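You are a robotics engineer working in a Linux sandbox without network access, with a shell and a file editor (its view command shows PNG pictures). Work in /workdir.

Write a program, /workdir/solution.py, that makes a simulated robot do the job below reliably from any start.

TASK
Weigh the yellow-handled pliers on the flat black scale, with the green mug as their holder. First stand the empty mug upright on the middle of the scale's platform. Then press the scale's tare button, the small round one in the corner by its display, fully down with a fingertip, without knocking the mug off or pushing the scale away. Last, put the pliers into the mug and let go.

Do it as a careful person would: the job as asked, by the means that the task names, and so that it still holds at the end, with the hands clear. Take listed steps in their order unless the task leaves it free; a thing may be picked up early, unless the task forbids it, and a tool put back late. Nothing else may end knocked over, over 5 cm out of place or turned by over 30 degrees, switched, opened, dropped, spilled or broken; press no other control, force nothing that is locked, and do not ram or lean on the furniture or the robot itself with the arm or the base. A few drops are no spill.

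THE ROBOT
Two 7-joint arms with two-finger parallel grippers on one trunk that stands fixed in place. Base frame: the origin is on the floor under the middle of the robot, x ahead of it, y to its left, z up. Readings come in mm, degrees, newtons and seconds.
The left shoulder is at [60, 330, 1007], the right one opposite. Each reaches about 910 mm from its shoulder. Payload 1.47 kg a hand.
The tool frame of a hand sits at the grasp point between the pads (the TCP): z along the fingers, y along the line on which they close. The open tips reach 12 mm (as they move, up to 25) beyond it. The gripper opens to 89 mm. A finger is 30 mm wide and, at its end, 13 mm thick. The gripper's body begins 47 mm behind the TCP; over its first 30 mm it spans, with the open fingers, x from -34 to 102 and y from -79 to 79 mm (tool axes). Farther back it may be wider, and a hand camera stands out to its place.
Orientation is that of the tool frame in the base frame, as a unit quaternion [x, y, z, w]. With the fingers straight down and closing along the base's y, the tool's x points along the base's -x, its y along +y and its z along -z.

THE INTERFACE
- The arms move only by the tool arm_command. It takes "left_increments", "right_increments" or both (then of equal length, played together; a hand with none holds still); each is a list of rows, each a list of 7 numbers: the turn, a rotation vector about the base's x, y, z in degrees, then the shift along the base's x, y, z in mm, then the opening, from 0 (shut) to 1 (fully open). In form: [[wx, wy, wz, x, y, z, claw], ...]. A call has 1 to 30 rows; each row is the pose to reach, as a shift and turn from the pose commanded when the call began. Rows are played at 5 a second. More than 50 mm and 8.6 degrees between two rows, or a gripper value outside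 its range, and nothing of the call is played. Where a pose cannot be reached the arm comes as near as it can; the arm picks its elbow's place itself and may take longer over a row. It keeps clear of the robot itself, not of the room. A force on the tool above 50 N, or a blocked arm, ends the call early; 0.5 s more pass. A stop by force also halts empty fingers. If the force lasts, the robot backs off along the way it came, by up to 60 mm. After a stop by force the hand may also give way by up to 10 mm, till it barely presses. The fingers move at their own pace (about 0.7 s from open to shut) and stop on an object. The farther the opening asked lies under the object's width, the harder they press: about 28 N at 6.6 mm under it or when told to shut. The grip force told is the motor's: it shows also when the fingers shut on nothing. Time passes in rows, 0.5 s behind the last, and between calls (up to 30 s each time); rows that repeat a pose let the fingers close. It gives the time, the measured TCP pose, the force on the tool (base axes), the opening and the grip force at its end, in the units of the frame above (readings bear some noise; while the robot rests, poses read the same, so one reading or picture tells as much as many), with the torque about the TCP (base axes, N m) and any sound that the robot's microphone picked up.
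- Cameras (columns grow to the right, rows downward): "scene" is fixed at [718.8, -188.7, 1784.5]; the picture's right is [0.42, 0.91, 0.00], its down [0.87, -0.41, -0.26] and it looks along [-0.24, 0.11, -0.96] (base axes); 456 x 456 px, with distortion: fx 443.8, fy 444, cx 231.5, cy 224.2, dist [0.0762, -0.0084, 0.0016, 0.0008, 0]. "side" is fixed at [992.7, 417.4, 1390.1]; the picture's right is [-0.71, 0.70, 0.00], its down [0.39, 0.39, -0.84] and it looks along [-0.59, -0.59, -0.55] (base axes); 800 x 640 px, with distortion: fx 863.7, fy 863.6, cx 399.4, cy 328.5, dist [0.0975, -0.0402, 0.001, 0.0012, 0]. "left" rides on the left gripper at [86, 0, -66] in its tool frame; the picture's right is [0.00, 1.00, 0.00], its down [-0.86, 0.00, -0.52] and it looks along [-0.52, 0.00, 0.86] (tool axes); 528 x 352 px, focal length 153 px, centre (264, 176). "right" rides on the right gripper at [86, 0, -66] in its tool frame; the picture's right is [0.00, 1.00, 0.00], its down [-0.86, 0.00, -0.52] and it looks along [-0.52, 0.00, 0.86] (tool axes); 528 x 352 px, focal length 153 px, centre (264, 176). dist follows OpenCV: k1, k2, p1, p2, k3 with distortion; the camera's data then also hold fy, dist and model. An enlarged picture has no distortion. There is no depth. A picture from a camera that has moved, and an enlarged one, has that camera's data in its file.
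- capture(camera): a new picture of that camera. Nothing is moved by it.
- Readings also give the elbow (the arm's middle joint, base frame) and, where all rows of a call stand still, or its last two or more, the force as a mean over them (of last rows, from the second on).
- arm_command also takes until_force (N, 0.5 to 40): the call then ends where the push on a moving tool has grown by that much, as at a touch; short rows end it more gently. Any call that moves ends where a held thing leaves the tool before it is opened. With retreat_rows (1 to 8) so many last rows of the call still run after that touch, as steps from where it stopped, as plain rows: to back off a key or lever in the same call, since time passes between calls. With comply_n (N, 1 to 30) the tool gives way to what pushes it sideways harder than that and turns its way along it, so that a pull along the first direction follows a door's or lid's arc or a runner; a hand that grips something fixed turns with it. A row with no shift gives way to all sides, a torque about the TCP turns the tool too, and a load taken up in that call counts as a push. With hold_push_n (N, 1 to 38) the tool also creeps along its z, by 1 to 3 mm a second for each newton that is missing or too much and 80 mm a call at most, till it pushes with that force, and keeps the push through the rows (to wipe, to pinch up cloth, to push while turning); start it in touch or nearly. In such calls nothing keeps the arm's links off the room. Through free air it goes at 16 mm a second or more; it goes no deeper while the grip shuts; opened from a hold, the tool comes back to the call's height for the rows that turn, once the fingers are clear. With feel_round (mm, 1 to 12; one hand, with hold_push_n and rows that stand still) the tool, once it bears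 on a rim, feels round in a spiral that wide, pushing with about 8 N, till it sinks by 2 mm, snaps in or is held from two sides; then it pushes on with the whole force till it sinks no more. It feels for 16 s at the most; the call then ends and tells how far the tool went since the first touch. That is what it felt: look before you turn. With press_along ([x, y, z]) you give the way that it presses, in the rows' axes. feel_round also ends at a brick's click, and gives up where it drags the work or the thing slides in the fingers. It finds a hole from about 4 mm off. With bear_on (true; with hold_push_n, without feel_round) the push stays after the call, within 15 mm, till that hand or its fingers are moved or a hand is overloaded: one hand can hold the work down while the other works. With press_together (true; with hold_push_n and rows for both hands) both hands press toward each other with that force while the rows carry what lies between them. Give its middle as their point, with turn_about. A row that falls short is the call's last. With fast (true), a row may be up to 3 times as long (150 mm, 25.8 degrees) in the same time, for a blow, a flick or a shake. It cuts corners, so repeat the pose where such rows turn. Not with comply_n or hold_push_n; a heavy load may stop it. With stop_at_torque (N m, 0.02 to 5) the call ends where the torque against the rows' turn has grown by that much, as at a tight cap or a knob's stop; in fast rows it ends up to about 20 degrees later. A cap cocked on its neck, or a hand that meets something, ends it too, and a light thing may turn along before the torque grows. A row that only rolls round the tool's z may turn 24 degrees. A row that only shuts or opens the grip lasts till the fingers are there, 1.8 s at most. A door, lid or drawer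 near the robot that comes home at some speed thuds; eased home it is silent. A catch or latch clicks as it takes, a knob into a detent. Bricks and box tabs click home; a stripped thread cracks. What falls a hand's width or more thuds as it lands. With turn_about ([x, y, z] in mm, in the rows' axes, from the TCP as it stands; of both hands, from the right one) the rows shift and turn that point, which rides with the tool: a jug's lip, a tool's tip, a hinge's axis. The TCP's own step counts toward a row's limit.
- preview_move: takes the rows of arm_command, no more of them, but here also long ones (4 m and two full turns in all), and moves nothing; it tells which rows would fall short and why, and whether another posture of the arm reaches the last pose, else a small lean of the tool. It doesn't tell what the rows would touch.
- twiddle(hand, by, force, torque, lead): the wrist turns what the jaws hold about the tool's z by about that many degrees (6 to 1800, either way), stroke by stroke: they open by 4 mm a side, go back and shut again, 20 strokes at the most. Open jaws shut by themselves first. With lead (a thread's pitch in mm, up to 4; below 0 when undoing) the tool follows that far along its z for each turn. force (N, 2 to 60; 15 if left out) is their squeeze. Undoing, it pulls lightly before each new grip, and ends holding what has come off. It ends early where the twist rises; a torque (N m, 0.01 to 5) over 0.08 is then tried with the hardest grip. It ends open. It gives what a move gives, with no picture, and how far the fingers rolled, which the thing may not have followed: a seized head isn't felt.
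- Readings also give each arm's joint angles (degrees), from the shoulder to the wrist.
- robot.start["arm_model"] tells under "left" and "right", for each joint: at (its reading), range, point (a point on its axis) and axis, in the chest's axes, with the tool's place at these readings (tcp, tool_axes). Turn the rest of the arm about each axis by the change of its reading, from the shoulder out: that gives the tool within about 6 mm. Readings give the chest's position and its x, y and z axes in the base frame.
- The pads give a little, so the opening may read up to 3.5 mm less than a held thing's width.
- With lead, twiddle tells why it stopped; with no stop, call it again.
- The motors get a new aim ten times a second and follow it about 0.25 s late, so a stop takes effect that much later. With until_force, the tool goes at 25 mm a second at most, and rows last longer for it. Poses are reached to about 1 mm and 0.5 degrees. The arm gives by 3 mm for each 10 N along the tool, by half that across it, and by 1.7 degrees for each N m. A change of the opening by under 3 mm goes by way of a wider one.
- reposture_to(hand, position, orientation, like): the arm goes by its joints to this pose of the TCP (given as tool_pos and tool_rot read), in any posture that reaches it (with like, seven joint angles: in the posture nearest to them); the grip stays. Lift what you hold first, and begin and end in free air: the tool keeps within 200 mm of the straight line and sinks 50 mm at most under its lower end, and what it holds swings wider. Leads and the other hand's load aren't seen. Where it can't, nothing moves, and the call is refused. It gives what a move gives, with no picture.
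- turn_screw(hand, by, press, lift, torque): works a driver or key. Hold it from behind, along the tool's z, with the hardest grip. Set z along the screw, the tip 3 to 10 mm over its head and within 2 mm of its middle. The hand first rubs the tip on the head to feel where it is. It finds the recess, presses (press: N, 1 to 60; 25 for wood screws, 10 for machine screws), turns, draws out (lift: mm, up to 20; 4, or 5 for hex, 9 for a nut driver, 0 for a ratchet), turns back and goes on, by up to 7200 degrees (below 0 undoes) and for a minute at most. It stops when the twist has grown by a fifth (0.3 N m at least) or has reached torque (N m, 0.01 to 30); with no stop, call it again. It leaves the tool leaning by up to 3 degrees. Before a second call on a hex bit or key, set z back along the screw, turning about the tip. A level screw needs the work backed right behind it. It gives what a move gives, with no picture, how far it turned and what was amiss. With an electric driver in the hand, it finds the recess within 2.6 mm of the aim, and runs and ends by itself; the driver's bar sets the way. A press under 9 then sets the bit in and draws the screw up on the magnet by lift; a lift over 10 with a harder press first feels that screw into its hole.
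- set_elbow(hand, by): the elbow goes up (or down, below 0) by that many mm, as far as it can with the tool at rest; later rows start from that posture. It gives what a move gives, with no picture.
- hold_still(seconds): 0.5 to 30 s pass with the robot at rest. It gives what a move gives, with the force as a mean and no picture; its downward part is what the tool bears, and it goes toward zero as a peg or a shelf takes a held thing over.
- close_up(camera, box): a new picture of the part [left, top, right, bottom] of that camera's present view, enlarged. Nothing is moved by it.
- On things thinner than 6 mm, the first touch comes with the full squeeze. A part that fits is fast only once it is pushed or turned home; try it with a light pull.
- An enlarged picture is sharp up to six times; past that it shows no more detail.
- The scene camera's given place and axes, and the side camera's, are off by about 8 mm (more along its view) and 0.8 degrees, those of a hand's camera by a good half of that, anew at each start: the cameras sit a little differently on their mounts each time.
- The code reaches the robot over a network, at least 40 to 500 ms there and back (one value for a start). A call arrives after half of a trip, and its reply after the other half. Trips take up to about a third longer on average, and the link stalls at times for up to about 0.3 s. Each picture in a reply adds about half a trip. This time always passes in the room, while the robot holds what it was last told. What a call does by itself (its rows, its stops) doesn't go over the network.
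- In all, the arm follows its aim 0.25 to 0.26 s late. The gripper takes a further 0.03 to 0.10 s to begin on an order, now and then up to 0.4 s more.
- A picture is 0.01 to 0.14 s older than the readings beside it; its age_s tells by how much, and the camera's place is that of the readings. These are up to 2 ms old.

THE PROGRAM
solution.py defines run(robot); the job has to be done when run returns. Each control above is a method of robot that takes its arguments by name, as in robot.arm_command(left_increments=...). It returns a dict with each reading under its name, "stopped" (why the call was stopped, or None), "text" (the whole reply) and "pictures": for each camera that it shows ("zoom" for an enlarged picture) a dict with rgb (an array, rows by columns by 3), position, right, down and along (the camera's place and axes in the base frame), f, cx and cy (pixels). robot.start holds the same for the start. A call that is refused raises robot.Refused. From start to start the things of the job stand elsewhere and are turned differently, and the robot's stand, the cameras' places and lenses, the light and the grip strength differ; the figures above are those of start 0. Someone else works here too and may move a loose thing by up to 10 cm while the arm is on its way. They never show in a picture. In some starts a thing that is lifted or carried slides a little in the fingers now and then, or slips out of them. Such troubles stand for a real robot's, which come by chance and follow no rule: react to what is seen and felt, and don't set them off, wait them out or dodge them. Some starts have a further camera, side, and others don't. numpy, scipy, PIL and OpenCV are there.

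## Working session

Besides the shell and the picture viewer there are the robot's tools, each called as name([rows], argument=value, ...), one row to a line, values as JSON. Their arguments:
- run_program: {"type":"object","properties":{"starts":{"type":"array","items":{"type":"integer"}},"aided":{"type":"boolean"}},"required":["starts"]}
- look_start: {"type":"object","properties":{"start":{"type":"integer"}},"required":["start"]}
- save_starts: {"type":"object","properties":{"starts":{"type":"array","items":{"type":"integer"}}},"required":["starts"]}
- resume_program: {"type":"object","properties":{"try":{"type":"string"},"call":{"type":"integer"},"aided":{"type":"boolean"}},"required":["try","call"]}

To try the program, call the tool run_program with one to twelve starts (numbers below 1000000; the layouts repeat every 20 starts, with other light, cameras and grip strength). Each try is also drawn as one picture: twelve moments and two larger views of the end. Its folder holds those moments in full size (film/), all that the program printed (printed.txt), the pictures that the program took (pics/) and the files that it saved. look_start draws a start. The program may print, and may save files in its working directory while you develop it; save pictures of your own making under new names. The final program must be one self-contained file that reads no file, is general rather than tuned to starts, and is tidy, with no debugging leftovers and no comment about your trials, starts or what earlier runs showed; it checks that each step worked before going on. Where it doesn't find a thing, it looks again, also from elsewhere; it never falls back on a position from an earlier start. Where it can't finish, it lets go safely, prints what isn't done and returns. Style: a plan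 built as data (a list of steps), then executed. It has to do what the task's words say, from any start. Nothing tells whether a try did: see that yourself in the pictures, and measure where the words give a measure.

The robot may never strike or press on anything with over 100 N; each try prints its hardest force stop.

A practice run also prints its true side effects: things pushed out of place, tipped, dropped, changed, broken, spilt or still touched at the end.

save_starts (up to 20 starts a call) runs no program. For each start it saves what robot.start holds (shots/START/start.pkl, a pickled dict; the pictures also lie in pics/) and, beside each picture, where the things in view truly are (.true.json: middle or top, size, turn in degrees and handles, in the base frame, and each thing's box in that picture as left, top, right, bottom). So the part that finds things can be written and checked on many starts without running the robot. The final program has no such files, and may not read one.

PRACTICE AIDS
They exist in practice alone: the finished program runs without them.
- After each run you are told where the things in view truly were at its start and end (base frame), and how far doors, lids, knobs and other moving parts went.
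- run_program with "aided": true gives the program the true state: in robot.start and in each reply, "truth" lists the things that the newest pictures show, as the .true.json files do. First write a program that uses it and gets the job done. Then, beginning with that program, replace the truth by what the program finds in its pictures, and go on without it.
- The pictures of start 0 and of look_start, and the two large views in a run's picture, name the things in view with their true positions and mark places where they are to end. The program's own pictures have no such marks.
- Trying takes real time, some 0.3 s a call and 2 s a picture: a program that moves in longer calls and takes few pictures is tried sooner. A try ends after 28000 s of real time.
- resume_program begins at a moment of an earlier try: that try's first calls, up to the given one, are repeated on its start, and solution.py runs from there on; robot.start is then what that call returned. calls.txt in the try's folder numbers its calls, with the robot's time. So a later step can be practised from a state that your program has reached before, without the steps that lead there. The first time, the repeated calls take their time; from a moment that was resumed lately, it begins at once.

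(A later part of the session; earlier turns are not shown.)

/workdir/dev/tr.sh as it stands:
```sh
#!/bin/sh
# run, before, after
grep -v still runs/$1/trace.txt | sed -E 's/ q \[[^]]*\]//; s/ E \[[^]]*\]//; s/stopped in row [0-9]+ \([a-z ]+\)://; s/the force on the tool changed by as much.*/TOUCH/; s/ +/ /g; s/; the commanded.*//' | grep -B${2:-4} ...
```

View /workdir/dev/t.png

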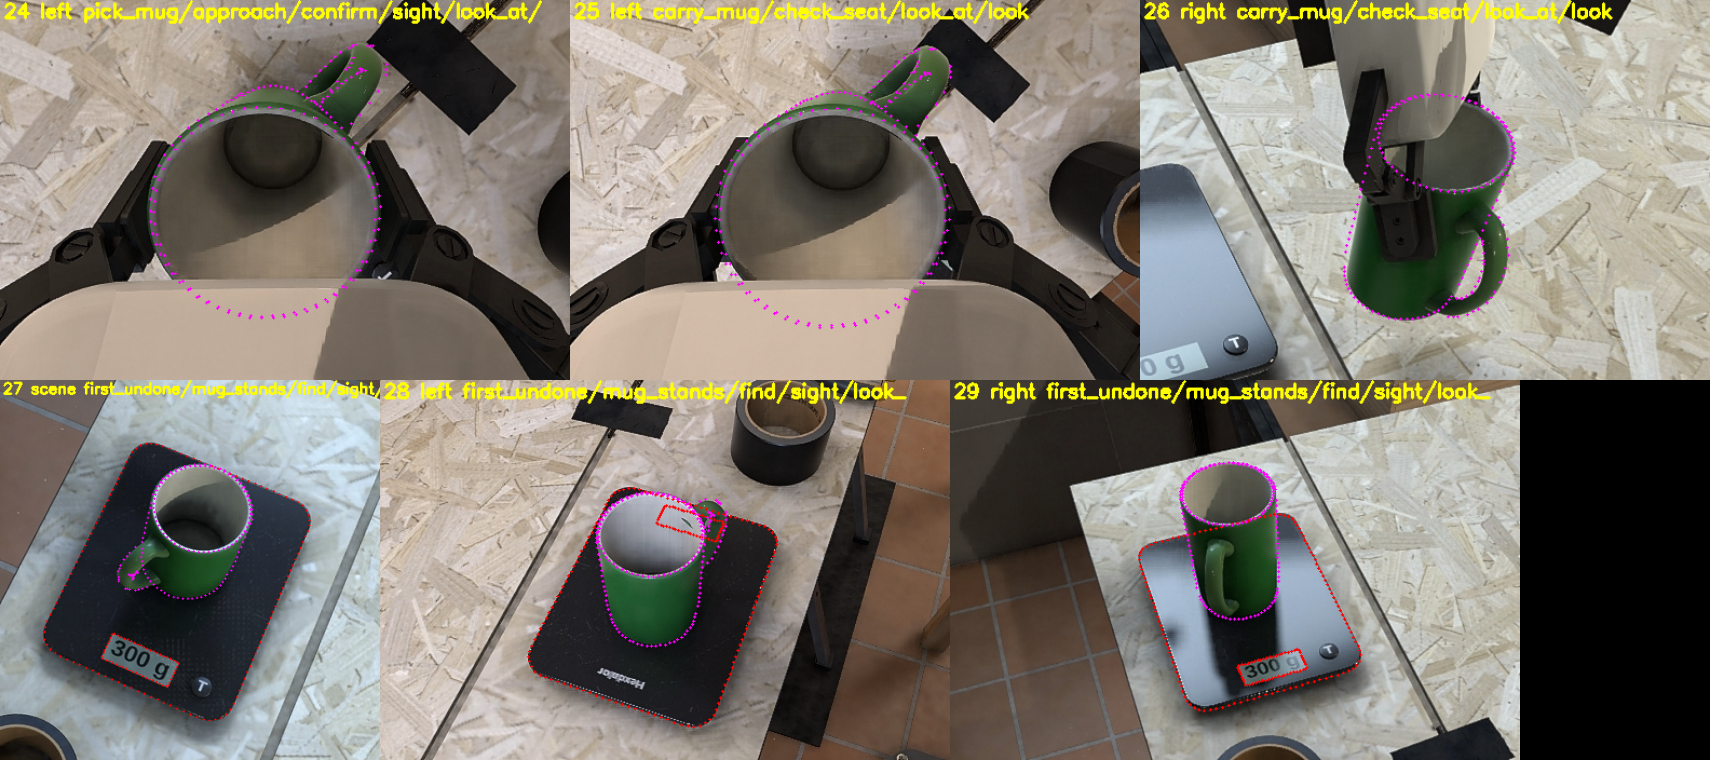

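run_program(starts=[2012,2013,2014,2015,2016,2017,2018,2019,2035,2046,2047,2055])

```text
start 2012: the program ran to its end; ended at 275 s after 135 calls; force stops 0; side effects: none; picture: runs/021_start2012/film.png
truly, at the start (base frame, mm): mug middle [857.0, 35.0, 847.0], turned 132.0 degrees; kitchen scale pan top [580.0, 118.0, 818.0], turned 0.0 degrees; kitchen scale tare button middle [635.0, 14.0, 819.0], slid to -0.0 (shut 0.0, open 2.0); pliers middle [581.0, -253.0, 808.0], turned 10.0 degrees; duct tape roll middle [532.0, -124.0, 825.0], turned -52.0 degrees; pliers handle middle [595.0, -275.0, 809.0], turned to 0.0 degrees (shut 0.0, open 28.0)
truly, at the end (base frame, mm): mug middle [569.0, 128.0, 865.0], turned 130.0 degrees; kitchen scale pan top [580.0, 118.0, 818.0], turned 0.0 degrees; kitchen scale tare button middle [635.0, 14.0, 819.0], slid to -0.0 (shut 0.0, open 2.0); pliers middle [582.0, 126.0, 899.0], turned 39.0 degrees; roller wheel middle [558.0, -389.0, 816.0], turned to -0.2 degrees (shut 0.0, open 360.0); seam roller middle [519.0, -451.0, 812.0], turned -122.0 degrees; pliers handle middle [600.0, 110.0, 909.0], turned to -0.0 degrees (shut 0.0, open 28.0); tape release button middle [596.0, -532.0, 817.0], slid to -0.0 (shut 0.0, open 3.0); tape measure middle [573.0, -559.0, 817.0], turned -21.0 degrees; duct tape roll middle [532.0, -124.0, 825.0], turned -52.0 degrees; tape strip middle [699.0, -410.0, 800.0], turned -86.0 degrees; kitchen scale middle [580.0, 100.0, 809.0], turned 0.0 degrees; pencil middle [325.0, -605.0, 804.0], turned -98.0 degrees
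truly, parts that move: kitchen scale tare button slides from 0 (shut) to 2 (open) mm: -0 at the start, -0 to 2 on the way, -0 at the end; pliers handle turns from 0 (shut) to 28 (open) degrees: 0 at the start, 0 to 0 on the way, -0 at the end; roller wheel turns from 0 (shut) to 360 (open) degrees: -0.2 at the start, -0.2 to -0.2 on the way, -0.2 at the end; tape release button slides from 0 (shut) to 3 (open) mm: -0 at the start, -0 to -0 on the way, -0 at the end; measuring tape slides from 0 (shut) to 50 (open) mm: 44 at the start, 44 to 50 on the way, 50 at the end
Done.
t=262 pics=68 real=579

start 2013: the program ran to its end; ended at 219 s after 125 calls; force stops 0; side effects: none; picture: runs/021_start2013/film.png
truly, at the start (base frame, mm): mug middle [620.0, 600.0, 847.0], turned -76.0 degrees; kitchen scale pan top [362.0, 458.0, 818.0], turned 45.0 degrees; kitchen scale tare button middle [474.0, 424.0, 819.0], slid to -0.0 (shut 0.0, open 2.0); pliers middle [596.0, 158.0, 808.0], turned -151.0 degrees; kitchen scale middle [375.0, 446.0, 809.0], turned 45.0 degrees; duct tape roll middle [499.0, 254.0, 825.0], turned -7.0 degrees
truly, at the end (base frame, mm): mug middle [351.0, 442.0, 865.0], turned -121.0 degrees; kitchen scale pan top [362.0, 458.0, 818.0], turned 45.0 degrees; kitchen scale tare button middle [474.0, 424.0, 819.0], slid to -0.0 (shut 0.0, open 2.0); pliers middle [356.0, 468.0, 899.0], turned 74.0 degrees; pliers handle middle [380.0, 465.0, 909.0], turned to 0.0 degrees (shut 0.0, open 28.0); kitchen scale middle [375.0, 446.0, 809.0], turned 45.0 degrees; oil dish middle [516.0, -367.0, 820.0], turned -45.0 degrees; paint brush middle [665.0, -297.0, 808.0], turned 139.0 degrees; pencil middle [693.0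, -233.0, 804.0], turned -53.0 degrees; beeswax block middle [647.0, -399.0, 811.0], turned -33.0 degrees; seam roller middle [722.0, 14.0, 812.0], turned -77.0 degrees
truly, parts that move: kitchen scale tare button slides from 0 (shut) to 2 (open) mm: -0 at the start, -0 to 2 on the way, -0 at the end; pliers handle turns from 0 (shut) to 28 (open) degrees: 0 at the start, 0 to 0 on the way, 0 at the end; roller wheel turns from 0 (shut) to 360 (open) degrees: -0.2 at the start, -0.2 to -0.2 on the way, -0.2 at the end; tape release button slides from 0 (shut) to 3 (open) mm: -0 at the start, -0 to -0 on the way, -0 at the end; measuring tape slides from 0 (shut) to 50 (open) mm: 50 at the start, 50 to 50 on the way, 50 at the end
Done.
t=212 pics=63 real=505

start 2014: the program ran to its end; ended at 221 s after 126 calls; force stops 0; side effects: none; picture: runs/021_start2014/film.png
truly, at the start (base frame, mm): mug middle [868.0, -53.0, 847.0], turned -177.0 degrees; kitchen scale pan top [580.0, 68.0, 818.0], turned 0.0 degrees; kitchen scale tare button middle [635.0, -36.0, 819.0], slid to -0.0 (shut 0.0, open 2.0); pliers middle [581.0, -313.0, 808.0], turned -165.0 degrees; kitchen scale middle [580.0, 50.0, 809.0], turned 0.0 degrees; duct tape roll middle [532.0, -174.0, 825.0], turned -52.0 degrees
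truly, at the end (base frame, mm): mug middle [562.0, 66.0, 865.0], turned -172.0 degrees; kitchen scale pan top [580.0, 68.0, 818.0], turned 0.0 degrees; kitchen scale tare button middle [635.0, -36.0, 819.0], slid to -0.0 (shut 0.0, open 2.0); pliers middle [580.0, 81.0, 899.0], turned 39.0 degrees; roller wheel middle [558.0, -439.0, 816.0], turned to -0.2 degrees (shut 0.0, open 360.0); seam roller middle [519.0, -501.0, 812.0], turned -122.0 degrees; pliers handle middle [599.0, 65.0, 909.0], turned to 0.4 degrees (shut 0.0, open 28.0); duct tape roll middle [532.0, -174.0, 825.0], turned -52.0 degrees; tape release button middle [596.0, -582.0, 817.0], slid to -0.0 (shut 0.0, open 3.0); tape measure middle [573.0, -609.0, 817.0], turned -21.0 degrees; tape strip middle [699.0, -460.0, 800.0], turned -86.0 degrees; measuring tape middle [610.0, -651.0, 817.0], slid to 44.0 (shut 0.0, open 50.0); kitchen scale middle [580.0, 50.0, 809.0], turned 0.0 degrees; pencil middle [325.0, -655.0, 804.0], turned -98.0 degrees; tape strip middle [705.0, -168.0, 800.0], turned -87.0 degrees; measuring tape middle [657.0, -669.0, 817.0], slid to 50.0 (shut 0.0, open 50.0)
truly, parts that move: kitchen scale tare button slides from 0 (shut) to 2 (open) mm: -0 at the start, -0 to 2 on the way, -0 at the end; pliers handle turns from 0 (shut) to 28 (open) degrees: 0 at the start, 0 to 0.4 on the way, 0.4 at the end; roller wheel turns from 0 (shut) to 360 (open) degrees: -0.2 at the start, -0.2 to -0.2 on the way, -0.2 at the end; tape release button slides from 0 (shut) to 3 (open) mm: -0 at the start, -0 to -0 on the way, -0 at the end; measuring tape slides from 0 (shut) to 50 (open) mm: 44 at the start, 44 to 50 on the way, 50 at the end
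Done.
t=211 pics=63 real=538

start 2015: the program ran to its end; ended at 286 s after 155 calls; force stops 0; side effects: none; picture: runs/021_start2015/film.png
truly, at the start (base frame, mm): mug middle [780.0, 23.0, 847.0], turned 157.0 degrees; kitchen scale pan top [580.0, 118.0, 818.0], turned 0.0 degrees; kitchen scale tare button middle [635.0, 14.0, 819.0], slid to -0.0 (shut 0.0, open 2.0); pliers middle [534.0, -293.0, 808.0], turned -21.0 degrees; kitchen scale middle [580.0, 100.0, 809.0], turned 0.0 degrees; duct tape roll middle [532.0, -124.0, 825.0], turned -52.0 degrees
truly, at the end (base frame, mm): mug middle [561.0, 121.0, 865.0], turned 157.0 degrees; kitchen scale pan top [580.0, 118.0, 818.0], turned 0.0 degrees; kitchen scale tare button middle [635.0, 14.0, 819.0], slid to -0.0 (shut 0.0, open 2.0); pliers middle [580.0, 126.0, 899.0], turned 36.0 degrees; roller wheel middle [557.0, -391.0, 816.0], turned to -27.7 degrees (shut 0.0, open 360.0); seam roller middle [519.0, -454.0, 812.0], turned -122.0 degrees; pliers handle middle [597.0, 109.0, 909.0], turned to 0.0 degrees (shut 0.0, open 28.0); tape release button middle [596.0, -532.0, 817.0], slid to -0.0 (shut 0.0, open 3.0); tape measure middle [573.0, -559.0, 817.0], turned -21.0 degrees; tape strip middle [699.0, -410.0, 800.0], turned -86.0 degrees; duct tape roll middle [532.0, -124.0, 825.0], turned -52.0 degrees; kitchen scale middle [580.0, 100.0, 809.0], turned 0.0 degrees; pencil middle [325.0, -605.0, 804.0], turned -98.0 degrees; measuring tape middle [657.0, -619.0, 817.0], slid to 50.0 (shut 0.0, open 50.0); paint brush middle [260.0, -630.0, 808.0], turned 94.0 degrees
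truly, parts that move: kitchen scale tare button slides from 0 (shut) to 2 (open) mm: -0 at the start, -0 to 2 on the way, -0 at the end; pliers handle turns from 0 (shut) to 28 (open) degrees: 0 at the start, 0 to 0 on the way, 0 at the end; roller wheel turns from 0 (shut) to 360 (open) degrees: -0.2 at the start, -27.7 to -0.2 on the way, -27.7 at the end; tape release button slides from 0 (shut) to 3 (open) mm: -0 at the start, -0 to -0 on the way, -0 at the end; measuring tape slides from 0 (shut) to 50 (open) mm: 50 at the start, 44 to 50 on the way, 50 at the end
put the pliers into the mug: the right arm stopped: stopped in row 10 (right hand): the held thing left the tool; the commanded pose is now the measured one
Done.
t=279 pics=79 real=664

start 2016: the program ran to its end; ended at 254 s after 127 calls; force stops 0; side effects: none; picture: runs/021_start2016/film.png
truly, at the start (base frame, mm): mug middle [841.0, -52.0, 847.0], turned -85.0 degrees; kitchen scale pan top [580.0, 68.0, 818.0], turned 0.0 degrees; kitchen scale tare button middle [635.0, -36.0, 819.0], slid to -0.0 (shut 0.0, open 2.0); pliers middle [615.0, -352.0, 808.0], turned -14.0 degrees; duct tape roll middle [532.0, -174.0, 825.0], turned -52.0 degrees; kitchen scale middle [580.0, 50.0, 809.0], turned 0.0 degrees; roller wheel middle [558.0, -439.0, 816.0], turned to -0.2 degrees (shut 0.0, open 360.0)
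truly, at the end (base frame, mm): mug middle [572.0, 47.0, 865.0], turned -114.0 degrees; kitchen scale pan top [580.0, 68.0, 818.0], turned 0.0 degrees; kitchen scale tare button middle [635.0, -36.0, 819.0], slid to -0.0 (shut 0.0, open 2.0); pliers middle [581.0, 76.0, 900.0], turned 34.0 degrees; roller wheel middle [558.0, -439.0, 816.0], turned to -0.2 degrees (shut 0.0, open 360.0); seam roller middle [519.0, -501.0, 812.0], turned -122.0 degrees; pliers handle middle [599.0, 58.0, 908.0], turned to 1.2 degrees (shut 0.0, open 28.0); tape release button middle [596.0, -582.0, 817.0], slid to -0.0 (shut 0.0, open 3.0); duct tape roll middle [532.0, -174.0, 825.0], turned -52.0 degrees; tape measure middle [573.0, -609.0, 817.0], turned -21.0 degrees; tape strip middle [699.0, -460.0, 800.0], turned -86.0 degrees; measuring tape middle [610.0, -651.0, 817.0], slid to 44.0 (shut 0.0, open 50.0); kitchen scale middle [580.0, 50.0, 809.0], turned 0.0 degrees; pencil middle [325.0, -655.0, 804.0], turned -98.0 degrees; measuring tape middle [657.0, -669.0, 817.0], slid to 50.0 (shut 0.0, open 50.0)
truly, parts that move: kitchen scale tare button slides from 0 (shut) to 2 (open) mm: -0 at the start, -0 to 2 on the way, -0 at the end; roller wheel turns from 0 (shut) to 360 (open) degrees: -0.2 at the start, -0.2 to -0.2 on the way, -0.2 at the end; pliers handle turns from 0 (shut) to 28 (open) degrees: 0 at the start, 0 to 1.2 on the way, 1.2 at the end; tape release button slides from 0 (shut) to 3 (open) mm: -0 at the start, -0 to -0 on the way, -0 at the end; measuring tape slides from 0 (shut) to 50 (open) mm: 44 at the start, 44 to 50 on the way, 50 at the end
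Done.
t=242 pics=63 real=576

start 2017: the program ran to its end; ended at 219 s after 125 calls; force stops 0; side effects: none; picture: runs/021_start2017/film.png
truly, at the start (base frame, mm): mug middle [845.0, 26.0, 847.0], turned 3.0 degrees; kitchen scale pan top [580.0, 118.0, 818.0], turned 0.0 degrees; kitchen scale tare button middle [635.0, 14.0, 819.0], slid to -0.0 (shut 0.0, open 2.0); pliers middle [563.0, -288.0, 808.0], turned -141.0 degrees; kitchen scale middle [580.0, 100.0, 809.0], turned 0.0 degrees; duct tape roll middle [532.0, -124.0, 825.0], turned -52.0 degrees
truly, at the end (base frame, mm): mug middle [599.0, 115.0, 865.0], turned 3.0 degrees; kitchen scale pan top [580.0, 118.0, 818.0], turned 0.0 degrees; kitchen scale tare button middle [635.0, 14.0, 819.0], slid to -0.0 (shut 0.0, open 2.0); pliers middle [581.0, 127.0, 899.0], turned 42.0 degrees; roller wheel middle [558.0, -389.0, 816.0], turned to -0.2 degrees (shut 0.0, open 360.0); seam roller middle [519.0, -451.0, 812.0], turned -122.0 degrees; pliers handle middle [601.0, 112.0, 908.0], turned to -0.0 degrees (shut 0.0, open 28.0); tape release button middle [596.0, -532.0, 817.0], slid to -0.0 (shut 0.0, open 3.0); duct tape roll middle [532.0, -124.0, 825.0], turned -52.0 degrees; tape measure middle [573.0, -559.0, 817.0], turned -21.0 degrees; tape strip middle [699.0, -410.0, 800.0], turned -86.0 degrees; kitchen scale middle [580.0, 100.0, 809.0], turned 0.0 degrees; pencil middle [325.0, -605.0, 804.0], turned -98.0 degrees; measuring tape middle [657.0, -619.0, 817.0], slid to 50.0 (shut 0.0, open 50.0); tape strip middle [705.0, -118.0, 800.0], turned -87.0 degrees
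truly, parts that move: kitchen scale tare button slides from 0 (shut) to 2 (open) mm: -0 at the start, -0 to 2 on the way, -0 at the end; pliers handle turns from 0 (shut) to 28 (open) degrees: 0 at the start, 0 to 0 on the way, -0 at the end; roller wheel turns from 0 (shut) to 360 (open) degrees: -0.2 at the start, -0.2 to -0.2 on the way, -0.2 at the end; tape release button slides from 0 (shut) to 3 (open) mm: -0 at the start, -0 to -0 on the way, -0 at the end; measuring tape slides from 0 (shut) to 50 (open) mm: 50 at the start, 44 to 50 on the way, 50 at the end
Done.
t=208 pics=63 real=535

start 2018: the program ran to its end; ended at 2421 s after 619 calls; force stops 0; side effects: none; picture: runs/021_start2018/film.png
truly, at the start (base frame, mm): mug middle [825.0, -9.0, 847.0], turned 118.0 degrees; kitchen scale pan top [580.0, 118.0, 818.0], turned 0.0 degrees; kitchen scale tare button middle [635.0, 14.0, 819.0], slid to -0.0 (shut 0.0, open 2.0); pliers middle [563.0, -237.0, 808.0], turned -175.0 degrees; duct tape roll middle [532.0, -124.0, 825.0], turned -52.0 degrees; pliers handle middle [550.0, -214.0, 809.0], turned to 0.0 degrees (shut 0.0, open 28.0); kitchen scale middle [580.0, 100.0, 809.0], turned 0.0 degrees; roller wheel middle [558.0, -389.0, 816.0], turned to -0.2 degrees (shut 0.0, open 360.0)
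truly, at the end (base frame, mm): mug middle [571.0, 130.0, 865.0], turned 121.0 degrees; kitchen scale pan top [580.0, 118.0, 818.0], turned 0.0 degrees; kitchen scale tare button middle [635.0, 14.0, 819.0], slid to -0.0 (shut 0.0, open 2.0); pliers middle [616.0, -221.0, 837.0], turned 114.0 degrees; roller wheel middle [558.0, -389.0, 816.0], turned to -0.2 degrees (shut 0.0, open 360.0); seam roller middle [519.0, -451.0, 812.0], turned -122.0 degrees; pliers handle middle [611.0, -211.0, 813.0], turned to -0.0 degrees (shut 0.0, open 28.0); tape release button middle [596.0, -532.0, 817.0], slid to -0.0 (shut 0.0, open 3.0); duct tape roll middle [523.0, -119.0, 825.0], turned -55.0 degrees; tape measure middle [573.0, -559.0, 817.0], turned -21.0 degrees; tape strip middle [699.0, -410.0, 800.0], turned -86.0 degrees; measuring tape middle [610.0, -601.0, 817.0], slid to 44.0 (shut 0.0, open 50.0); kitchen scale middle [580.0, 100.0, 809.0], turned 0.0 degrees; pencil middle [325.0, -605.0, 804.0], turned -98.0 degrees; measuring tape middle [657.0, -619.0, 817.0], slid to 50.0 (shut 0.0, open 50.0); tape strip middle [705.0, -118.0, 800.0], turned -87.0 degrees
truly, parts that move: kitchen scale tare button slides from 0 (shut) to 2 (open) mm: -0 at the start, -0 to 2 on the way, -0 at the end; pliers handle turns from 0 (shut) to 28 (open) degrees: 0 at the start, 0 to 24.1 on the way, -0 at the end; roller wheel turns from 0 (shut) to 360 (open) degrees: -0.2 at the start, -0.2 to -0.2 on the way, -0.2 at the end; tape release button slides from 0 (shut) to 3 (open) mm: -0 at the start, -0 to -0 on the way, -0 at the end; measuring tape slides from 0 (shut) to 50 (open) mm: 44 at the start, 44 to 50 on the way, 50 at the end
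put the pliers into the mug: the right arm stopped: stopped in row 9 (right hand): the held thing left the tool; the commanded pose is now the measured one
put the pliers into the mug: the right arm stopped: stopped in row 11 (right hand): the held thing left the tool; the commanded pose is now the measured one
put the pliers into the mug: the right arm stopped: stopped in row 5 (right hand): the force on the tool changed by as much as was asked; the commanded pose now lies on the row's line, as far along as the tool got
put the pliers into the mug: the hand doesn't hold the pliers
put the pliers into the mug: the right arm stopped: stopped in row 15 (right hand): the held thing left the tool; the commanded pose is now the measured one
put the pliers into the mug: can't find the pliers
put the pliers into the mug: can't find the pliers
put the pliers into the mug: can't find the pliers
Not done: put the pliers into the mug
t=2341 pics=471 real=4114

start 2019: the program ran to its end; ended at 248 s after 128 calls; force stops 0; side effects: none; picture: runs/021_start2019/film.png
truly, at the start (base frame, mm): mug middle [752.0, -19.0, 847.0], turned -163.0 degrees; kitchen scale pan top [580.0, 118.0, 818.0], turned 0.0 degrees; kitchen scale tare button middle [635.0, 14.0, 819.0], slid to -0.0 (shut 0.0, open 2.0); pliers middle [612.0, -249.0, 808.0], turned 169.0 degrees; kitchen scale middle [580.0, 100.0, 809.0], turned 0.0 degrees; duct tape roll middle [532.0, -124.0, 825.0], turned -52.0 degrees
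truly, at the end (base frame, mm): mug middle [565.0, 111.0, 865.0], turned -147.0 degrees; kitchen scale pan top [580.0, 118.0, 818.0], turned 0.0 degrees; kitchen scale tare button middle [635.0, 14.0, 819.0], slid to -0.0 (shut 0.0, open 2.0); pliers middle [580.0, 133.0, 899.0], turned 43.0 degrees; roller wheel middle [558.0, -389.0, 816.0], turned to -0.2 degrees (shut 0.0, open 360.0); seam roller middle [519.0, -451.0, 812.0], turned -122.0 degrees; pliers handle middle [600.0, 118.0, 909.0], turned to 0.0 degrees (shut 0.0, open 28.0); tape release button middle [596.0, -532.0, 817.0], slid to -0.0 (shut 0.0, open 3.0); tape measure middle [573.0, -559.0, 817.0], turned -21.0 degrees; duct tape roll middle [532.0, -124.0, 825.0], turned -52.0 degrees; tape strip middle [699.0, -410.0, 800.0], turned -86.0 degrees; kitchen scale middle [580.0, 100.0, 809.0], turned 0.0 degrees; pencil middle [325.0, -605.0, 804.0], turned -98.0 degrees; measuring tape middle [657.0, -619.0, 817.0], slid to 50.0 (shut 0.0, open 50.0)
truly, parts that move: kitchen scale tare button slides from 0 (shut) to 2 (open) mm: -0 at the start, -0 to 2 on the way, -0 at the end; pliers handle turns from 0 (shut) to 28 (open) degrees: 0 at the start, 0 to 0 on the way, 0 at the end; roller wheel turns from 0 (shut) to 360 (open) degrees: -0.2 at the start, -0.2 to -0.2 on the way, -0.2 at the end; tape release button slides from 0 (shut) to 3 (open) mm: -0 at the start, -0 to -0 on the way, -0 at the end; measuring tape slides from 0 (shut) to 50 (open) mm: 50 at the start, 44 to 50 on the way, 50 at the end
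Done.
t=238 pics=63 real=537

start 2035: the program ran to its end; ended at 226 s after 126 calls; force stops 0; side effects: none; picture: runs/021_start2035/film.png
truly, at the start (base frame, mm): mug middle [780.0, 23.0, 847.0], turned 157.0 degrees; kitchen scale pan top [580.0, 118.0, 818.0], turned 0.0 degrees; kitchen scale tare button middle [635.0, 14.0, 819.0], slid to -0.0 (shut 0.0, open 2.0); pliers middle [534.0, -293.0, 808.0], turned -20.0 degrees; kitchen scale middle [580.0, 100.0, 809.0], turned 0.0 degrees; duct tape roll middle [532.0, -124.0, 825.0], turned -52.0 degrees
truly, at the end (base frame, mm): mug middle [562.0, 122.0, 865.0], turned 157.0 degrees; kitchen scale pan top [580.0, 118.0, 818.0], turned 0.0 degrees; kitchen scale tare button middle [635.0, 14.0, 819.0], slid to -0.0 (shut 0.0, open 2.0); pliers middle [577.0, 127.0, 900.0], turned 49.0 degrees; roller wheel middle [559.0, -389.0, 816.0], turned to -3.5 degrees (shut 0.0, open 360.0); seam roller middle [520.0, -451.0, 812.0], turned -122.0 degrees; pliers handle middle [599.0, 110.0, 909.0], turned to 3.5 degrees (shut 0.0, open 28.0); tape release button middle [596.0, -531.0, 817.0], slid to -0.0 (shut 0.0, open 3.0); tape measure middle [573.0, -558.0, 817.0], turned -21.0 degrees; tape strip middle [699.0, -410.0, 800.0], turned -85.0 degrees; duct tape roll middle [532.0, -124.0, 825.0], turned -52.0 degrees; measuring tape middle [611.0, -601.0, 817.0], slid to 44.0 (shut 0.0, open 50.0); kitchen scale middle [580.0, 100.0, 809.0], turned 0.0 degrees; pencil middle [325.0, -605.0, 804.0], turned -98.0 degrees; measuring tape middle [657.0, -619.0, 817.0], slid to 50.0 (shut 0.0, open 50.0); eraser middle [375.0, -680.0, 806.0], turned -65.0 degrees
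truly, parts that move: kitchen scale tare button slides from 0 (shut) to 2 (open) mm: -0 at the start, -0 to 2 on the way, -0 at the end; pliers handle turns from 0 (shut) to 28 (open) degrees: 0 at the start, 0 to 3.5 on the way, 3.5 at the end; roller wheel turns from 0 (shut) to 360 (open) degrees: -0.2 at the start, -3.5 to -0.2 on the way, -3.5 at the end; tape release button slides from 0 (shut) to 3 (open) mm: -0 at the start, -0 to -0 on the way, -0 at the end; measuring tape slides from 0 (shut) to 50 (open) mm: 44 at the start, 44 to 50 on the way, 50 at the end
Done.
t=214 pics=63 real=569

start 2046: the program ran to its end; ended at 410 s after 217 calls; force stops 0; side effects: none; picture: runs/021_start2046/film.png
truly, at the start (base frame, mm): mug middle [882.0, 44.0, 847.0], turned 69.0 degrees; kitchen scale pan top [580.0, 168.0, 818.0], turned 0.0 degrees; kitchen scale tare button middle [635.0, 64.0, 819.0], slid to -0.0 (shut 0.0, open 2.0); pliers middle [530.0, -240.0, 808.0], turned -37.0 degrees; duct tape roll middle [532.0, -74.0, 825.0], turned -52.0 degrees; pliers handle middle [524.0, -265.0, 809.0], turned to 0.0 degrees (shut 0.0, open 28.0); roller wheel middle [558.0, -339.0, 816.0], turned to -0.2 degrees (shut 0.0, open 360.0); seam roller middle [519.0, -401.0, 812.0], turned -122.0 degrees; kitchen scale middle [580.0, 150.0, 809.0], turned 0.0 degrees
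truly, at the end (base frame, mm): mug middle [595.0, 177.0, 865.0], turned 36.0 degrees; kitchen scale pan top [580.0, 168.0, 818.0], turned 0.0 degrees; kitchen scale tare button middle [635.0, 64.0, 819.0], slid to -0.0 (shut 0.0, open 2.0); pliers middle [580.0, 178.0, 899.0], turned 46.0 degrees; pliers handle middle [600.0, 164.0, 909.0], turned to 0.8 degrees (shut 0.0, open 28.0); seam roller middle [519.0, -401.0, 812.0], turned -122.0 degrees; roller wheel middle [558.0, -339.0, 816.0], turned to -0.2 degrees (shut 0.0, open 360.0); tape release button middle [596.0, -482.0, 817.0], slid to -0.0 (shut 0.0, open 3.0); tape measure middle [573.0, -509.0, 817.0], turned -21.0 degrees; kitchen scale middle [580.0, 150.0, 809.0], turned 0.0 degrees; tape strip middle [699.0, -360.0, 800.0], turned -86.0 degrees; pencil middle [325.0, -555.0, 804.0], turned -98.0 degrees; measuring tape middle [657.0, -569.0, 817.0], slid to 50.0 (shut 0.0, open 50.0); duct tape roll middle [532.0, -74.0, 825.0], turned -52.0 degrees; eraser middle [375.0, -630.0, 806.0], turned -65.0 degrees; paint brush middle [260.0, -580.0, 808.0], turned 94.0 degrees
truly, parts that move: kitchen scale tare button slides from 0 (shut) to 2 (open) mm: -0 at the start, -0 to 2 on the way, -0 at the end; pliers handle turns from 0 (shut) to 28 (open) degrees: 0 at the start, 0 to 0.8 on the way, 0.8 at the end; roller wheel turns from 0 (shut) to 360 (open) degrees: -0.2 at the start, -0.2 to -0.2 on the way, -0.2 at the end; tape release button slides from 0 (shut) to 3 (open) mm: -0 at the start, -0 to -0 on the way, -0 at the end; measuring tape slides from 0 (shut) to 50 (open) mm: 50 at the start, 44 to 50 on the way, 50 at the end
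stand the mug on the middle of the platform: the right arm stopped: stopped in row 8 (right hand): the held thing left the tool; the commanded pose is now the measured one
stand the mug on the middle of the platform: the mug can't be seen at the expected place
stand the mug on the middle of the platform: the left arm stopped: stopped in row 1 (left hand): the held thing left the tool; the commanded pose is now the measured one
Done.
t=399 pics=113 real=824

start 2047: the program ran to its end; ended at 224 s after 125 calls; force stops 0; side effects: none; picture: runs/021_start2047/film.png
truly, at the start (base frame, mm): mug middle [886.0, 51.0, 847.0], turned -32.0 degrees; kitchen scale pan top [580.0, 168.0, 818.0], turned 0.0 degrees; kitchen scale tare button middle [635.0, 64.0, 819.0], slid to -0.0 (shut 0.0, open 2.0); pliers middle [581.0, -275.0, 808.0], turned 5.0 degrees; duct tape roll middle [532.0, -74.0, 825.0], turned -52.0 degrees; roller wheel middle [558.0, -339.0, 816.0], turned to -0.2 degrees (shut 0.0, open 360.0); pliers handle middle [594.0, -298.0, 809.0], turned to 0.0 degrees (shut 0.0, open 28.0); kitchen scale middle [580.0, 150.0, 809.0], turned 0.0 degrees; seam roller middle [519.0, -401.0, 812.0], turned -122.0 degrees
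truly, at the end (base frame, mm): mug middle [598.0, 161.0, 865.0], turned -11.0 degrees; kitchen scale pan top [580.0, 168.0, 818.0], turned 0.0 degrees; kitchen scale tare button middle [635.0, 64.0, 819.0], slid to -0.0 (shut 0.0, open 2.0); pliers middle [579.0, 178.0, 899.0], turned 46.0 degrees; pliers handle middle [600.0, 165.0, 908.0], turned to -0.0 degrees (shut 0.0, open 28.0); seam roller middle [519.0, -401.0, 812.0], turned -122.0 degrees; roller wheel middle [558.0, -339.0, 816.0], turned to -0.2 degrees (shut 0.0, open 360.0); tape release button middle [596.0, -482.0, 817.0], slid to -0.0 (shut 0.0, open 3.0); tape measure middle [573.0, -509.0, 817.0], turned -21.0 degrees; measuring tape middle [610.0, -551.0, 817.0], slid to 44.0 (shut 0.0, open 50.0); kitchen scale middle [580.0, 150.0, 809.0], turned 0.0 degrees; tape strip middle [699.0, -360.0, 800.0], turned -86.0 degrees; pencil middle [325.0, -555.0, 804.0], turned -98.0 degrees; measuring tape middle [657.0, -569.0, 817.0], slid to 50.0 (shut 0.0, open 50.0); duct tape roll middle [532.0, -74.0, 825.0], turned -52.0 degrees; eraser middle [375.0, -630.0, 806.0], turned -65.0 degrees
truly, parts that move: kitchen scale tare button slides from 0 (shut) to 2 (open) mm: -0 at the start, -0 to 2 on the way, -0 at the end; roller wheel turns from 0 (shut) to 360 (open) degrees: -0.2 at the start, -0.2 to -0.2 on the way, -0.2 at the end; pliers handle turns from 0 (shut) to 28 (open) degrees: 0 at the start, 0 to 0 on the way, -0 at the end; tape release button slides from 0 (shut) to 3 (open) mm: -0 at the start, -0 to -0 on the way, -0 at the end; measuring tape slides from 0 (shut) to 50 (open) mm: 44 at the start, 44 to 50 on the way, 50 at the end
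Done.
t=213 pics=63 real=512

start 2055: the program ran to its end; ended at 282 s after 127 calls; force stops 0; side effects: none; picture: runs/021_start2055/film.png
truly, at the start (base frame, mm): mug middle [780.0, 23.0, 847.0], turned 157.0 degrees; kitchen scale pan top [580.0, 118.0, 818.0], turned 0.0 degrees; kitchen scale tare button middle [635.0, 14.0, 819.0], slid to -0.0 (shut 0.0, open 2.0); pliers middle [534.0, -293.0, 808.0], turned -21.0 degrees; kitchen scale middle [580.0, 100.0, 809.0], turned 0.0 degrees; duct tape roll middle [532.0, -124.0, 825.0], turned -52.0 degrees
truly, at the end (base frame, mm): mug middle [563.0, 122.0, 865.0], turned 158.0 degrees; kitchen scale pan top [580.0, 118.0, 818.0], turned 0.0 degrees; kitchen scale tare button middle [635.0, 14.0, 819.0], slid to -0.0 (shut 0.0, open 2.0); pliers middle [581.0, 130.0, 903.0], turned 53.0 degrees; roller wheel middle [558.0, -389.0, 816.0], turned to -0.3 degrees (shut 0.0, open 360.0); seam roller middle [519.0, -451.0, 812.0], turned -122.0 degrees; pliers handle middle [603.0, 111.0, 913.0], turned to 4.9 degrees (shut 0.0, open 28.0); tape release button middle [596.0, -532.0, 817.0], slid to -0.0 (shut 0.0, open 3.0); tape measure middle [573.0, -559.0, 817.0], turned -21.0 degrees; tape strip middle [699.0, -410.0, 800.0], turned -86.0 degrees; kitchen scale middle [580.0, 100.0, 809.0], turned 0.0 degrees; duct tape roll middle [532.0, -124.0, 825.0], turned -52.0 degrees; measuring tape middle [657.0, -619.0, 817.0], slid to 50.0 (shut 0.0, open 50.0); measuring tape middle [704.0, -637.0, 817.0], slid to 50.0 (shut 0.0, open 50.0)
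truly, parts that move: kitchen scale tare button slides from 0 (shut) to 2 (open) mm: -0 at the start, -0 to 2 on the way, -0 at the end; pliers handle turns from 0 (shut) to 28 (open) degrees: 0 at the start, 0 to 4.9 on the way, 4.9 at the end; roller wheel turns from 0 (shut) to 360 (open) degrees: -0.2 at the start, -0.3 to -0.2 on the way, -0.3 at the end; tape release button slides from 0 (shut) to 3 (open) mm: -0 at the start, -0 to -0 on the way, -0 at the end; measuring tape slides from 0 (shut) to 50 (open) mm: 50 at the start, 44 to 50 on the way, 50 at the end
Done.
t=268 pics=63 real=598
```

```bash
cd /workdir; dev/tr.sh 021_start2018 9 2 | head -90; echo; echo == 2015; dev/tr.sh 021_start2015 12 3
```

```text
SEE 47 ['r'] pliers [ 613.5 -222.6 807.9] yaw -174 tilt 0 gape 0 s 0.81
 178.2 r pick_pliers/straddle_pliers/approach/go [ 528.6 -230.9 888.1 185.2 -0.1] F [-0.4, 1.4, -0.4] gap 78.7 0.1 
SEE 48 ['r'] pliers [ 614.2 -222.3 807.9] yaw -174 tilt 0 gape 1 s 0.82
 182.0 r pick_pliers/straddle_pliers/approach/go [ 529.1 -230. 850.9 185.2 -0.1] F [-0.3, 0.9, -0.4] gap 78.7 0.0 
SEE 49 ['r'] pliers [ 612.2 -222.4 807.9] yaw -174 tilt 0 gape 1 s 0.69
 185.2 r pick_pliers/straddle_pliers/approach/go [ 527.9 -229.7 821.8 185.2 -0.1] F [1.1, -1.0, -0.3] gap 78.7 0.1 
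SEE 50 ['r'] pliers [ 612. -222.2 807.9] yaw -174 tilt 0 gape 1 s 0.65
 187.9 r pick_pliers/lift/grip [ 528.2 -229.3 822.8 185.3 -0. ] F [0.7, 1.3, 3.3] gap 57.8 27.8 
 190.5 r pick_pliers/lift/go [ 528.7 -230.5 880.5 185.3 -0. ] F [-0.5, 0.0, 0.3] gap 30.0 0.0 the held thing left the tool
PRINT put the pliers into the mug: the right arm stopped: the held thing left the tool
 192.1 r clear_hand/let_go/grip [ 528.6 -230.5 880. 185.3 -0. ] F [0.2, -0.2, -0.2] gap 88.3 0.0 
 194.0 r clear_hand [ 528.3 -231. 950.2 185.3 -0. ] F [-1.1, -0.4, -0.2] gap 88.3 0.0 
--
 244.5 r pick_pliers/straddle_pliers/approach/go [ 525.5 -234.1 887.3 189.5 -0. ] F [-0.4, -0.3, 0.5] gap 78.4 0.0 
SEE 64 ['r'] pliers [ 609.9 -219.1 807.9] yaw -170 tilt 0 gape 1 s 0.80
 248.3 r pick_pliers/straddle_pliers/approach/go [ 526. -233.7 850.1 189.5 -0. ] F [-0.4, -0.3, -0.8] gap 78.4 0.0 
SEE 65 ['r'] pliers [ 608.6 -219.3 807.9] yaw -170 tilt 0 gape 1 s 0.69
 251.4 r pick_pliers/straddle_pliers/approach/go [ 524.8 -233.5 822.2 189.5 -0. ] F [0.5, 0.5, -0.5] gap 78.4 0.2 
SEE 66 ['r'] pliers [ 608.6 -219.1 807.9] yaw -170 tilt 0 gape 1 s 0.68
 254.0 r pick_pliers/lift/grip [ 524.7 -233.5 822.7 189.6 -0. ] F [-1.0, 0.1, 0.5] gap 58.2 27.7 
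 257.0 r pick_pliers/lift/go [ 524.5 -233.8 897.6 189.5 0.1] F [0.2, -0.6, -2.4] gap 58.2 28.3 
 261.6 r carry_pliers/go [ 575.8 -186.7 897.5 138.8 0.1] F [0.4, 1.4, 0.9] gap 29.9 0.0 the held thing left the tool
PRINT put the pliers into the mug: the right arm stopped: the held thing left the tool
 263.1 r clear_hand/let_go/grip [ 575.9 -187.3 897.1 138.8 0.1] F [-0.1, -0.3, 0.2] gap 88.5 0.0 
 265.1 r clear_hand [ 576. -187.2 968.4 138.8 0.1] F [0.5, 0.3, -0.1] gap 88.5 0.0 
--
YELLOW 0.0 0.0
SEE 76 ['s', 'l', 'r'] pliers [ 618.8 -212.7 807.9] yaw -174 tilt 0 gape 2 s 0.73 0:0.73/0 -40:0.42/39 -25:0.47/33 -12:0.52/12 12:0.72/2 25:0.50/13 40:0.41/34
 302.4 r pick_pliers/straddle_pliers/grip [ 479.7 -346.6 1114.5 70.6 52.1] F [-0.3, 0.8, -0.9] gap 78.5 0.0 
 305.1 r pick_pliers/straddle_pliers/approach/swing [ 557. -219.4 1034.6 186.3 0. ] F [0.6, 0.2, 0.2] gap 78.5 0.1 
 306.9 r pick_pliers/straddle_pliers/approach/go [ 557.8 -219.3 932.2 186.2 0. ] F [-0.2, 1.1, 0.3] gap 78.5 0.1 
SEE 79 ['r'] pliers [ 620.1 -212.2 807.9] yaw -174 tilt 0 gape 2 s 0.90
 311.0 r pick_pliers/straddle_pliers/approach/go [ 558.4 -219.5 887.4 186.2 0. ] F [0.5, -0.2, 0.5] gap 78.5 0.1 
SEE 80 ['r'] pliers [ 619.5 -212.2 807.9] yaw -174 tilt 0 gape 3 s 0.83
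 314.2 r pick_pliers/straddle_pliers/approach/go [ 557.5 -219.2 863.3 186.2 0.1] F [-0.1, 0.4, 0.9] gap 78.5 0.2 TOUCH
PRINT put the pliers into the mug: the right arm stopped: TOUCH
 316.1 r clear_hand [ 558.9 -219.5 934. 186.2 0. ] F [0.1, -0.1, -0.5] gap 78.5 0.1 
 317.9 r clear_hand [ 560. -218.5 1034.1 186.2 0. ] F [-0.7, 0.3, -0.3] gap 78.5 0.0 
--
SEE 98 ['r'] pliers [ 646.9 -253.9 807.9] yaw -173 tilt 0 gape 1 s 0.86
 419.5 r pick_pliers/straddle_pliers/approach/go [ 562.6 -263.3 887.5 186.4 0.1] F [0.5, -0.2, 0.0] gap 78.7 0.1 
SEE 99 ['r'] pliers [ 647.3 -254. 807.9] yaw -173 tilt 0 gape 1 s 0.79
 423.3 r pick_pliers/straddle_pliers/approach/go [ 562.5 -263.2 850.5 186.4 -0. ] F [0.1, -0.2, 0.1] gap 78.7 0.1 
SEE 100 ['r'] pliers [ 645.1 -253.9 807.9] yaw -173 tilt 0 gape 1 s 0.68
 426.7 r pick_pliers/straddle_pliers/approach/go [ 560.8 -263.2 823.2 186.4 -0. ] F [0.6, 0.1, 0.3] gap 78.7 0.0 
SEE 101 ['r'] pliers [ 645. -253.6 807.9] yaw -173 tilt 0 gape 1 s 0.69
 429.4 r pick_pliers/lift/grip [ 560.9 -263.3 823.5 186.4 0. ] F [-0.9, -0.8, 0.0] gap 58.0 28.1 
 432.4 r pick_pliers/lift/go [ 561. -262.4 898.1 186.4 -0. ] F [-0.2, -0.1, 0.4] gap 30.0 0.1 
PRINT put the pliers into the mug: the hand doesn't hold the pliers
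 434.1 r clear_hand/let_go/grip [ 561. -262.4 897.9 186.4 0.1] F [-0.3, -0.9, 0.3] gap 88.9 0.2 
 436.1 r clear_hand [ 560.9 -263.3 967.9 186.4 -0. ] F [-0.5, -0.4, -0.5] gap 88.9 0.0 
--
 489.1 r pick_pliers/straddle_pliers/approach/go [ 563.5 -244.7 887.2 176.4 -0.1] F [-0.6, 0.4, -0.1] gap 78.9 0.0 
SEE 115 ['r'] pliers [ 648.4 -248.8 807.9] yaw 177 tilt 0 gape 1 s 0.79
 492.9 r pick_pliers/straddle_pliers/approach/go [ 564. -244.1 850.9 176.4 -0.1] F [0.4, 0.4, -0.2] gap 78.9 0.1 
SEE 116 ['r'] pliers [ 646.8 -248.6 807.9] yaw 177 tilt 0 gape 1 s 0.74
 496.3 r pick_pliers/straddle_pliers/approach/go [ 562.5 -244.7 823. 176.4 -0.1] F [1.0, -0.1, -0.3] gap 78.9 0.0 
SEE 117 ['r'] pliers [ 646.4 -248.7 807.9] yaw 177 tilt 0 gape 1 s 0.64
 499.1 r pick_pliers/lift/grip [ 562.5 -244.7 823.1 176.4 -0.1] F [-0.7, 0.3, 0.4] gap 58.0 28.3 
 502.1 r pick_pliers/lift/go [ 562.3 -243. 898.6 176.4 0. ] F [0.1, -0.4, -2.8] gap 58.0 27.9 
 507.6 r carry_pliers/go [ 625.2 -165.4 897.8 96.6 0. ] F [0.2, -0.3, -0.6] gap 29.6 0.1 the held thing left the tool
PRINT put the pliers into the mug: the right arm stopped: the held thing left the tool
 509.2 r clear_hand/let_go/grip [ 624.9 -165.6 897.6 96.6 0. ] F [-0.7, 0.6, 0.4] gap 88.7 0.1 
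 511.2 r clear_hand [ 625.5 -165.4 968.7 96.6 0. ] F [-0.5, 0.1, -0.2] gap 88.7 0.2 
--
SEE 216 ['s', 'l', 'r'] NONE pliers 0:0.11/0 -40:0.14/39 -25:0.16/26 -12:0.16/15 12:0.16/30 25:0.15/33 40:0.14/40
SEE 219 ['s', 'l', 'r'] NONE pliers 0:0.14/0 -40:0.17/34 -25:0.18/27 -12:0.19/21 12:0.20/24 25:0.18/42 40:0.15/44
SEE 222 ['s', 'l', 'r'] NONE pliers 0:0.10/0 -40:0.10/44 -25:0.10/25 -12:0.10/13 12:0.14/24 25:0.16/28 40:0.12/40
SEE 225 ['s', 'l', 'r'] NONE pliers 0:0.14/0 -40:0.16/46 -25:0.16/22 -12:0.14/10 12:0.19/33 25:0.17/40 40:0.11/47
 1104.6 r ready_pliers/find/swing [ 479.2 -347.3 1114.5 70.7 52.2] F [0.2, -0.5, 0.3] gap 89.2 0.2 
SEE 231 ['s', 'l', 'r'] NONE pliers 0:0.20/0 -40:0.19/39 -25:0.19/22 -12:0.19/13 12:0.20/15 25:0.18/30 40:0.14/43
SEE 234 ['s', 'l', 'r'] NONE pliers 0:0.20/0 -40:0.17/43 -25:0.18/26 -12:0.17/21 12:0.21/25 25:0.17/35 40:0.20/49
SEE 237 ['s', 'l', 'r'] NONE pliers 0:0.20/0 -40:0.17/43 -25:0.17/23 -12:0.16/12 12:0.20/16 25:0.16/30 40:0.18/43
SEE 240 ['s', 'l', 'r'] NONE pliers 0:0.12/0 0:0.10/0 -40:0.11/33 -25:0.12/25 -12:0.12/7 12:0.11/19 25:0.14/31 40:0.12/49
PRINT put the pliers into the mug: can't find the pliers
SEE 243 ['s', 'l', 'r'] scale [578.7 100. 817.4] yaw 0 tilt 0 gape 0 s 0.77
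SEE 243 ['s', 'l', 'r'] mug [578.6 115.7 912.4] yaw 120 tilt 0 gape 0 s 0.58 0:0.30/0 0:0.59/0 14:0.55/1 26:0.57/1
--
SEE 327 ['s', 'l', 'r'] NONE pliers 0:0.11/0 -40:0.15/43 -25:0.16/26 -12:0.16/15 12:0.16/29 25:0.14/30 40:0.16/38
SEE 330 ['s', 'l', 'r'] NONE pliers 0:0.15/0 -40:0.17/34 -25:0.16/20 -12:0.19/21 12:0.19/29 25:0.18/42 40:0.16/46
SEE 333 ['s', 'l', 'r'] NONE pliers 0:0.10/0 -40:0.11/35 -25:0.13/29 -12:0.11/15 12:0.11/18 25:0.16/33 40:0.12/35
SEE 336 ['s', 'l', 'r'] NONE pliers 0:0.15/0 -40:0.15/38 -25:0.18/22 -12:0.14/18 12:0.19/34 25:0.17/40 40:0.13/28
 1737.2 r ready_pliers/find/swing [ 479.4 -347.1 1114.4 70.7 52.2] F [0.2, -1.3, -1.1] gap 89.2 0.1 
SEE 342 ['s', 'l', 'r'] NONE pliers 0:0.20/0 -40:0.17/46 -25:0.20/22 -12:0.19/14 12:0.19/31 25:0.18/31 40:0.15/42
SEE 345 ['s', 'l', 'r'] NONE pliers 0:0.19/0 -40:0.17/44 -25:0.20/26 -12:0.15/6 12:0.21/19 25:0.19/38 40:0.18/47
SEE 348 ['s', 'l', 'r'] NONE pliers 0:0.20/0 -40:0.17/44 -25:0.17/21 -12:0.16/12 12:0.20/16 25:0.17/34 40:0.17/43
SEE 351 ['s', 'l', 'r'] NONE pliers 0:0.10/0 0:0.10/0 -40:0.10/34 -25:0.12/25 -12:0.12/7 12:0.11/8 25:0.14/30 40:0.12/49
PRINT put the pliers into the mug: can't find the pliers
SEE 354 ['s', 'l', 'r'] scale [578.7 100. 817.4] yaw 0 tilt 0 gape 0 s 0.76
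SEE 354 ['s', 'l', 'r'] mug [578.6 115.8 912.4] yaw 120 tilt 0 gape 0 s 0.57 0:0.30/0 0:0.58/0 14:0.57/1 26:0.60/1

== 2015
 160.4 r pick_pliers/straddle_pliers/approach/swing [ 550.5 -307.7 1033.4 -20.6 0. ] F [-0.2, 0.6, 0.0] gap 78.7 0.0 
 162.0 r pick_pliers/straddle_pliers/approach/go [ 550.1 -306.8 930.7 -20.6 0. ] F [0.4, 0.1, 0.3] gap 78.7 0.0 
SEE 47 ['r'] pliers [ 481.1 -283.2 807.3] yaw -21 tilt 0 gape 1 s 0.86
 165.6 r pick_pliers/straddle_pliers/approach/go [ 549.3 -309.2 886.6 -20.6 0. ] F [0.1, -0.9, -0.6] gap 78.7 0.0 
SEE 48 ['r'] pliers [ 481.5 -283.3 807.3] yaw -21 tilt 0 gape 1 s 0.85
 169.0 r pick_pliers/straddle_pliers/approach/go [ 549.7 -308.9 850.6 -20.6 0. ] F [0.4, -0.4, 0.0] gap 78.7 0.0 
SEE 49 ['r'] pliers [ 481.4 -283.4 807.3] yaw -21 tilt 0 gape 1 s 0.83
 172.0 r pick_pliers/straddle_pliers/approach/go [ 549.1 -310. 822.5 -20.6 0. ] F [0.4, 0.0, 0.8] gap 78.7 0.0 
SEE 50 ['r'] pliers [ 481.5 -283.2 807.3] yaw -21 tilt 0 gape 1 s 0.82
 174.3 r pick_pliers/lift/grip [ 549.3 -309.9 823. -20.6 0. ] F [-0.8, 0.2, -0.5] gap 57.8 27.6 
 177.2 r pick_pliers/lift/go [ 549.8 -309.5 898.2 -20.6 0. ] F [-0.3, -0.3, -1.7] gap 57.8 28.2 
 181.4 r carry_pliers/go [ 630.9 -169.4 897.7 6.3 -0.3] F [-1.4, 1.3, -0.6] gap 30.2 0.1 the held thing left the tool
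PRINT put the pliers into the mug: the right arm stopped: the held thing left the tool
 182.8 r clear_hand/let_go/grip [ 631.8 -171.7 898.5 6.1 -0.3] F [0.4, 0.0, 0.4] gap 88.8 0.2 
 184.7 r clear_hand [ 632.4 -172.9 968.4 6.1 -0.2] F [0.4, 0.0, 0.2] gap 88.8 0.0 
 186.1 r clear_hand [ 633.6 -172.4 1033.5 6.1 -0.2] F [0.3, -0.1, -0.5] gap 88.8 0.0 
```

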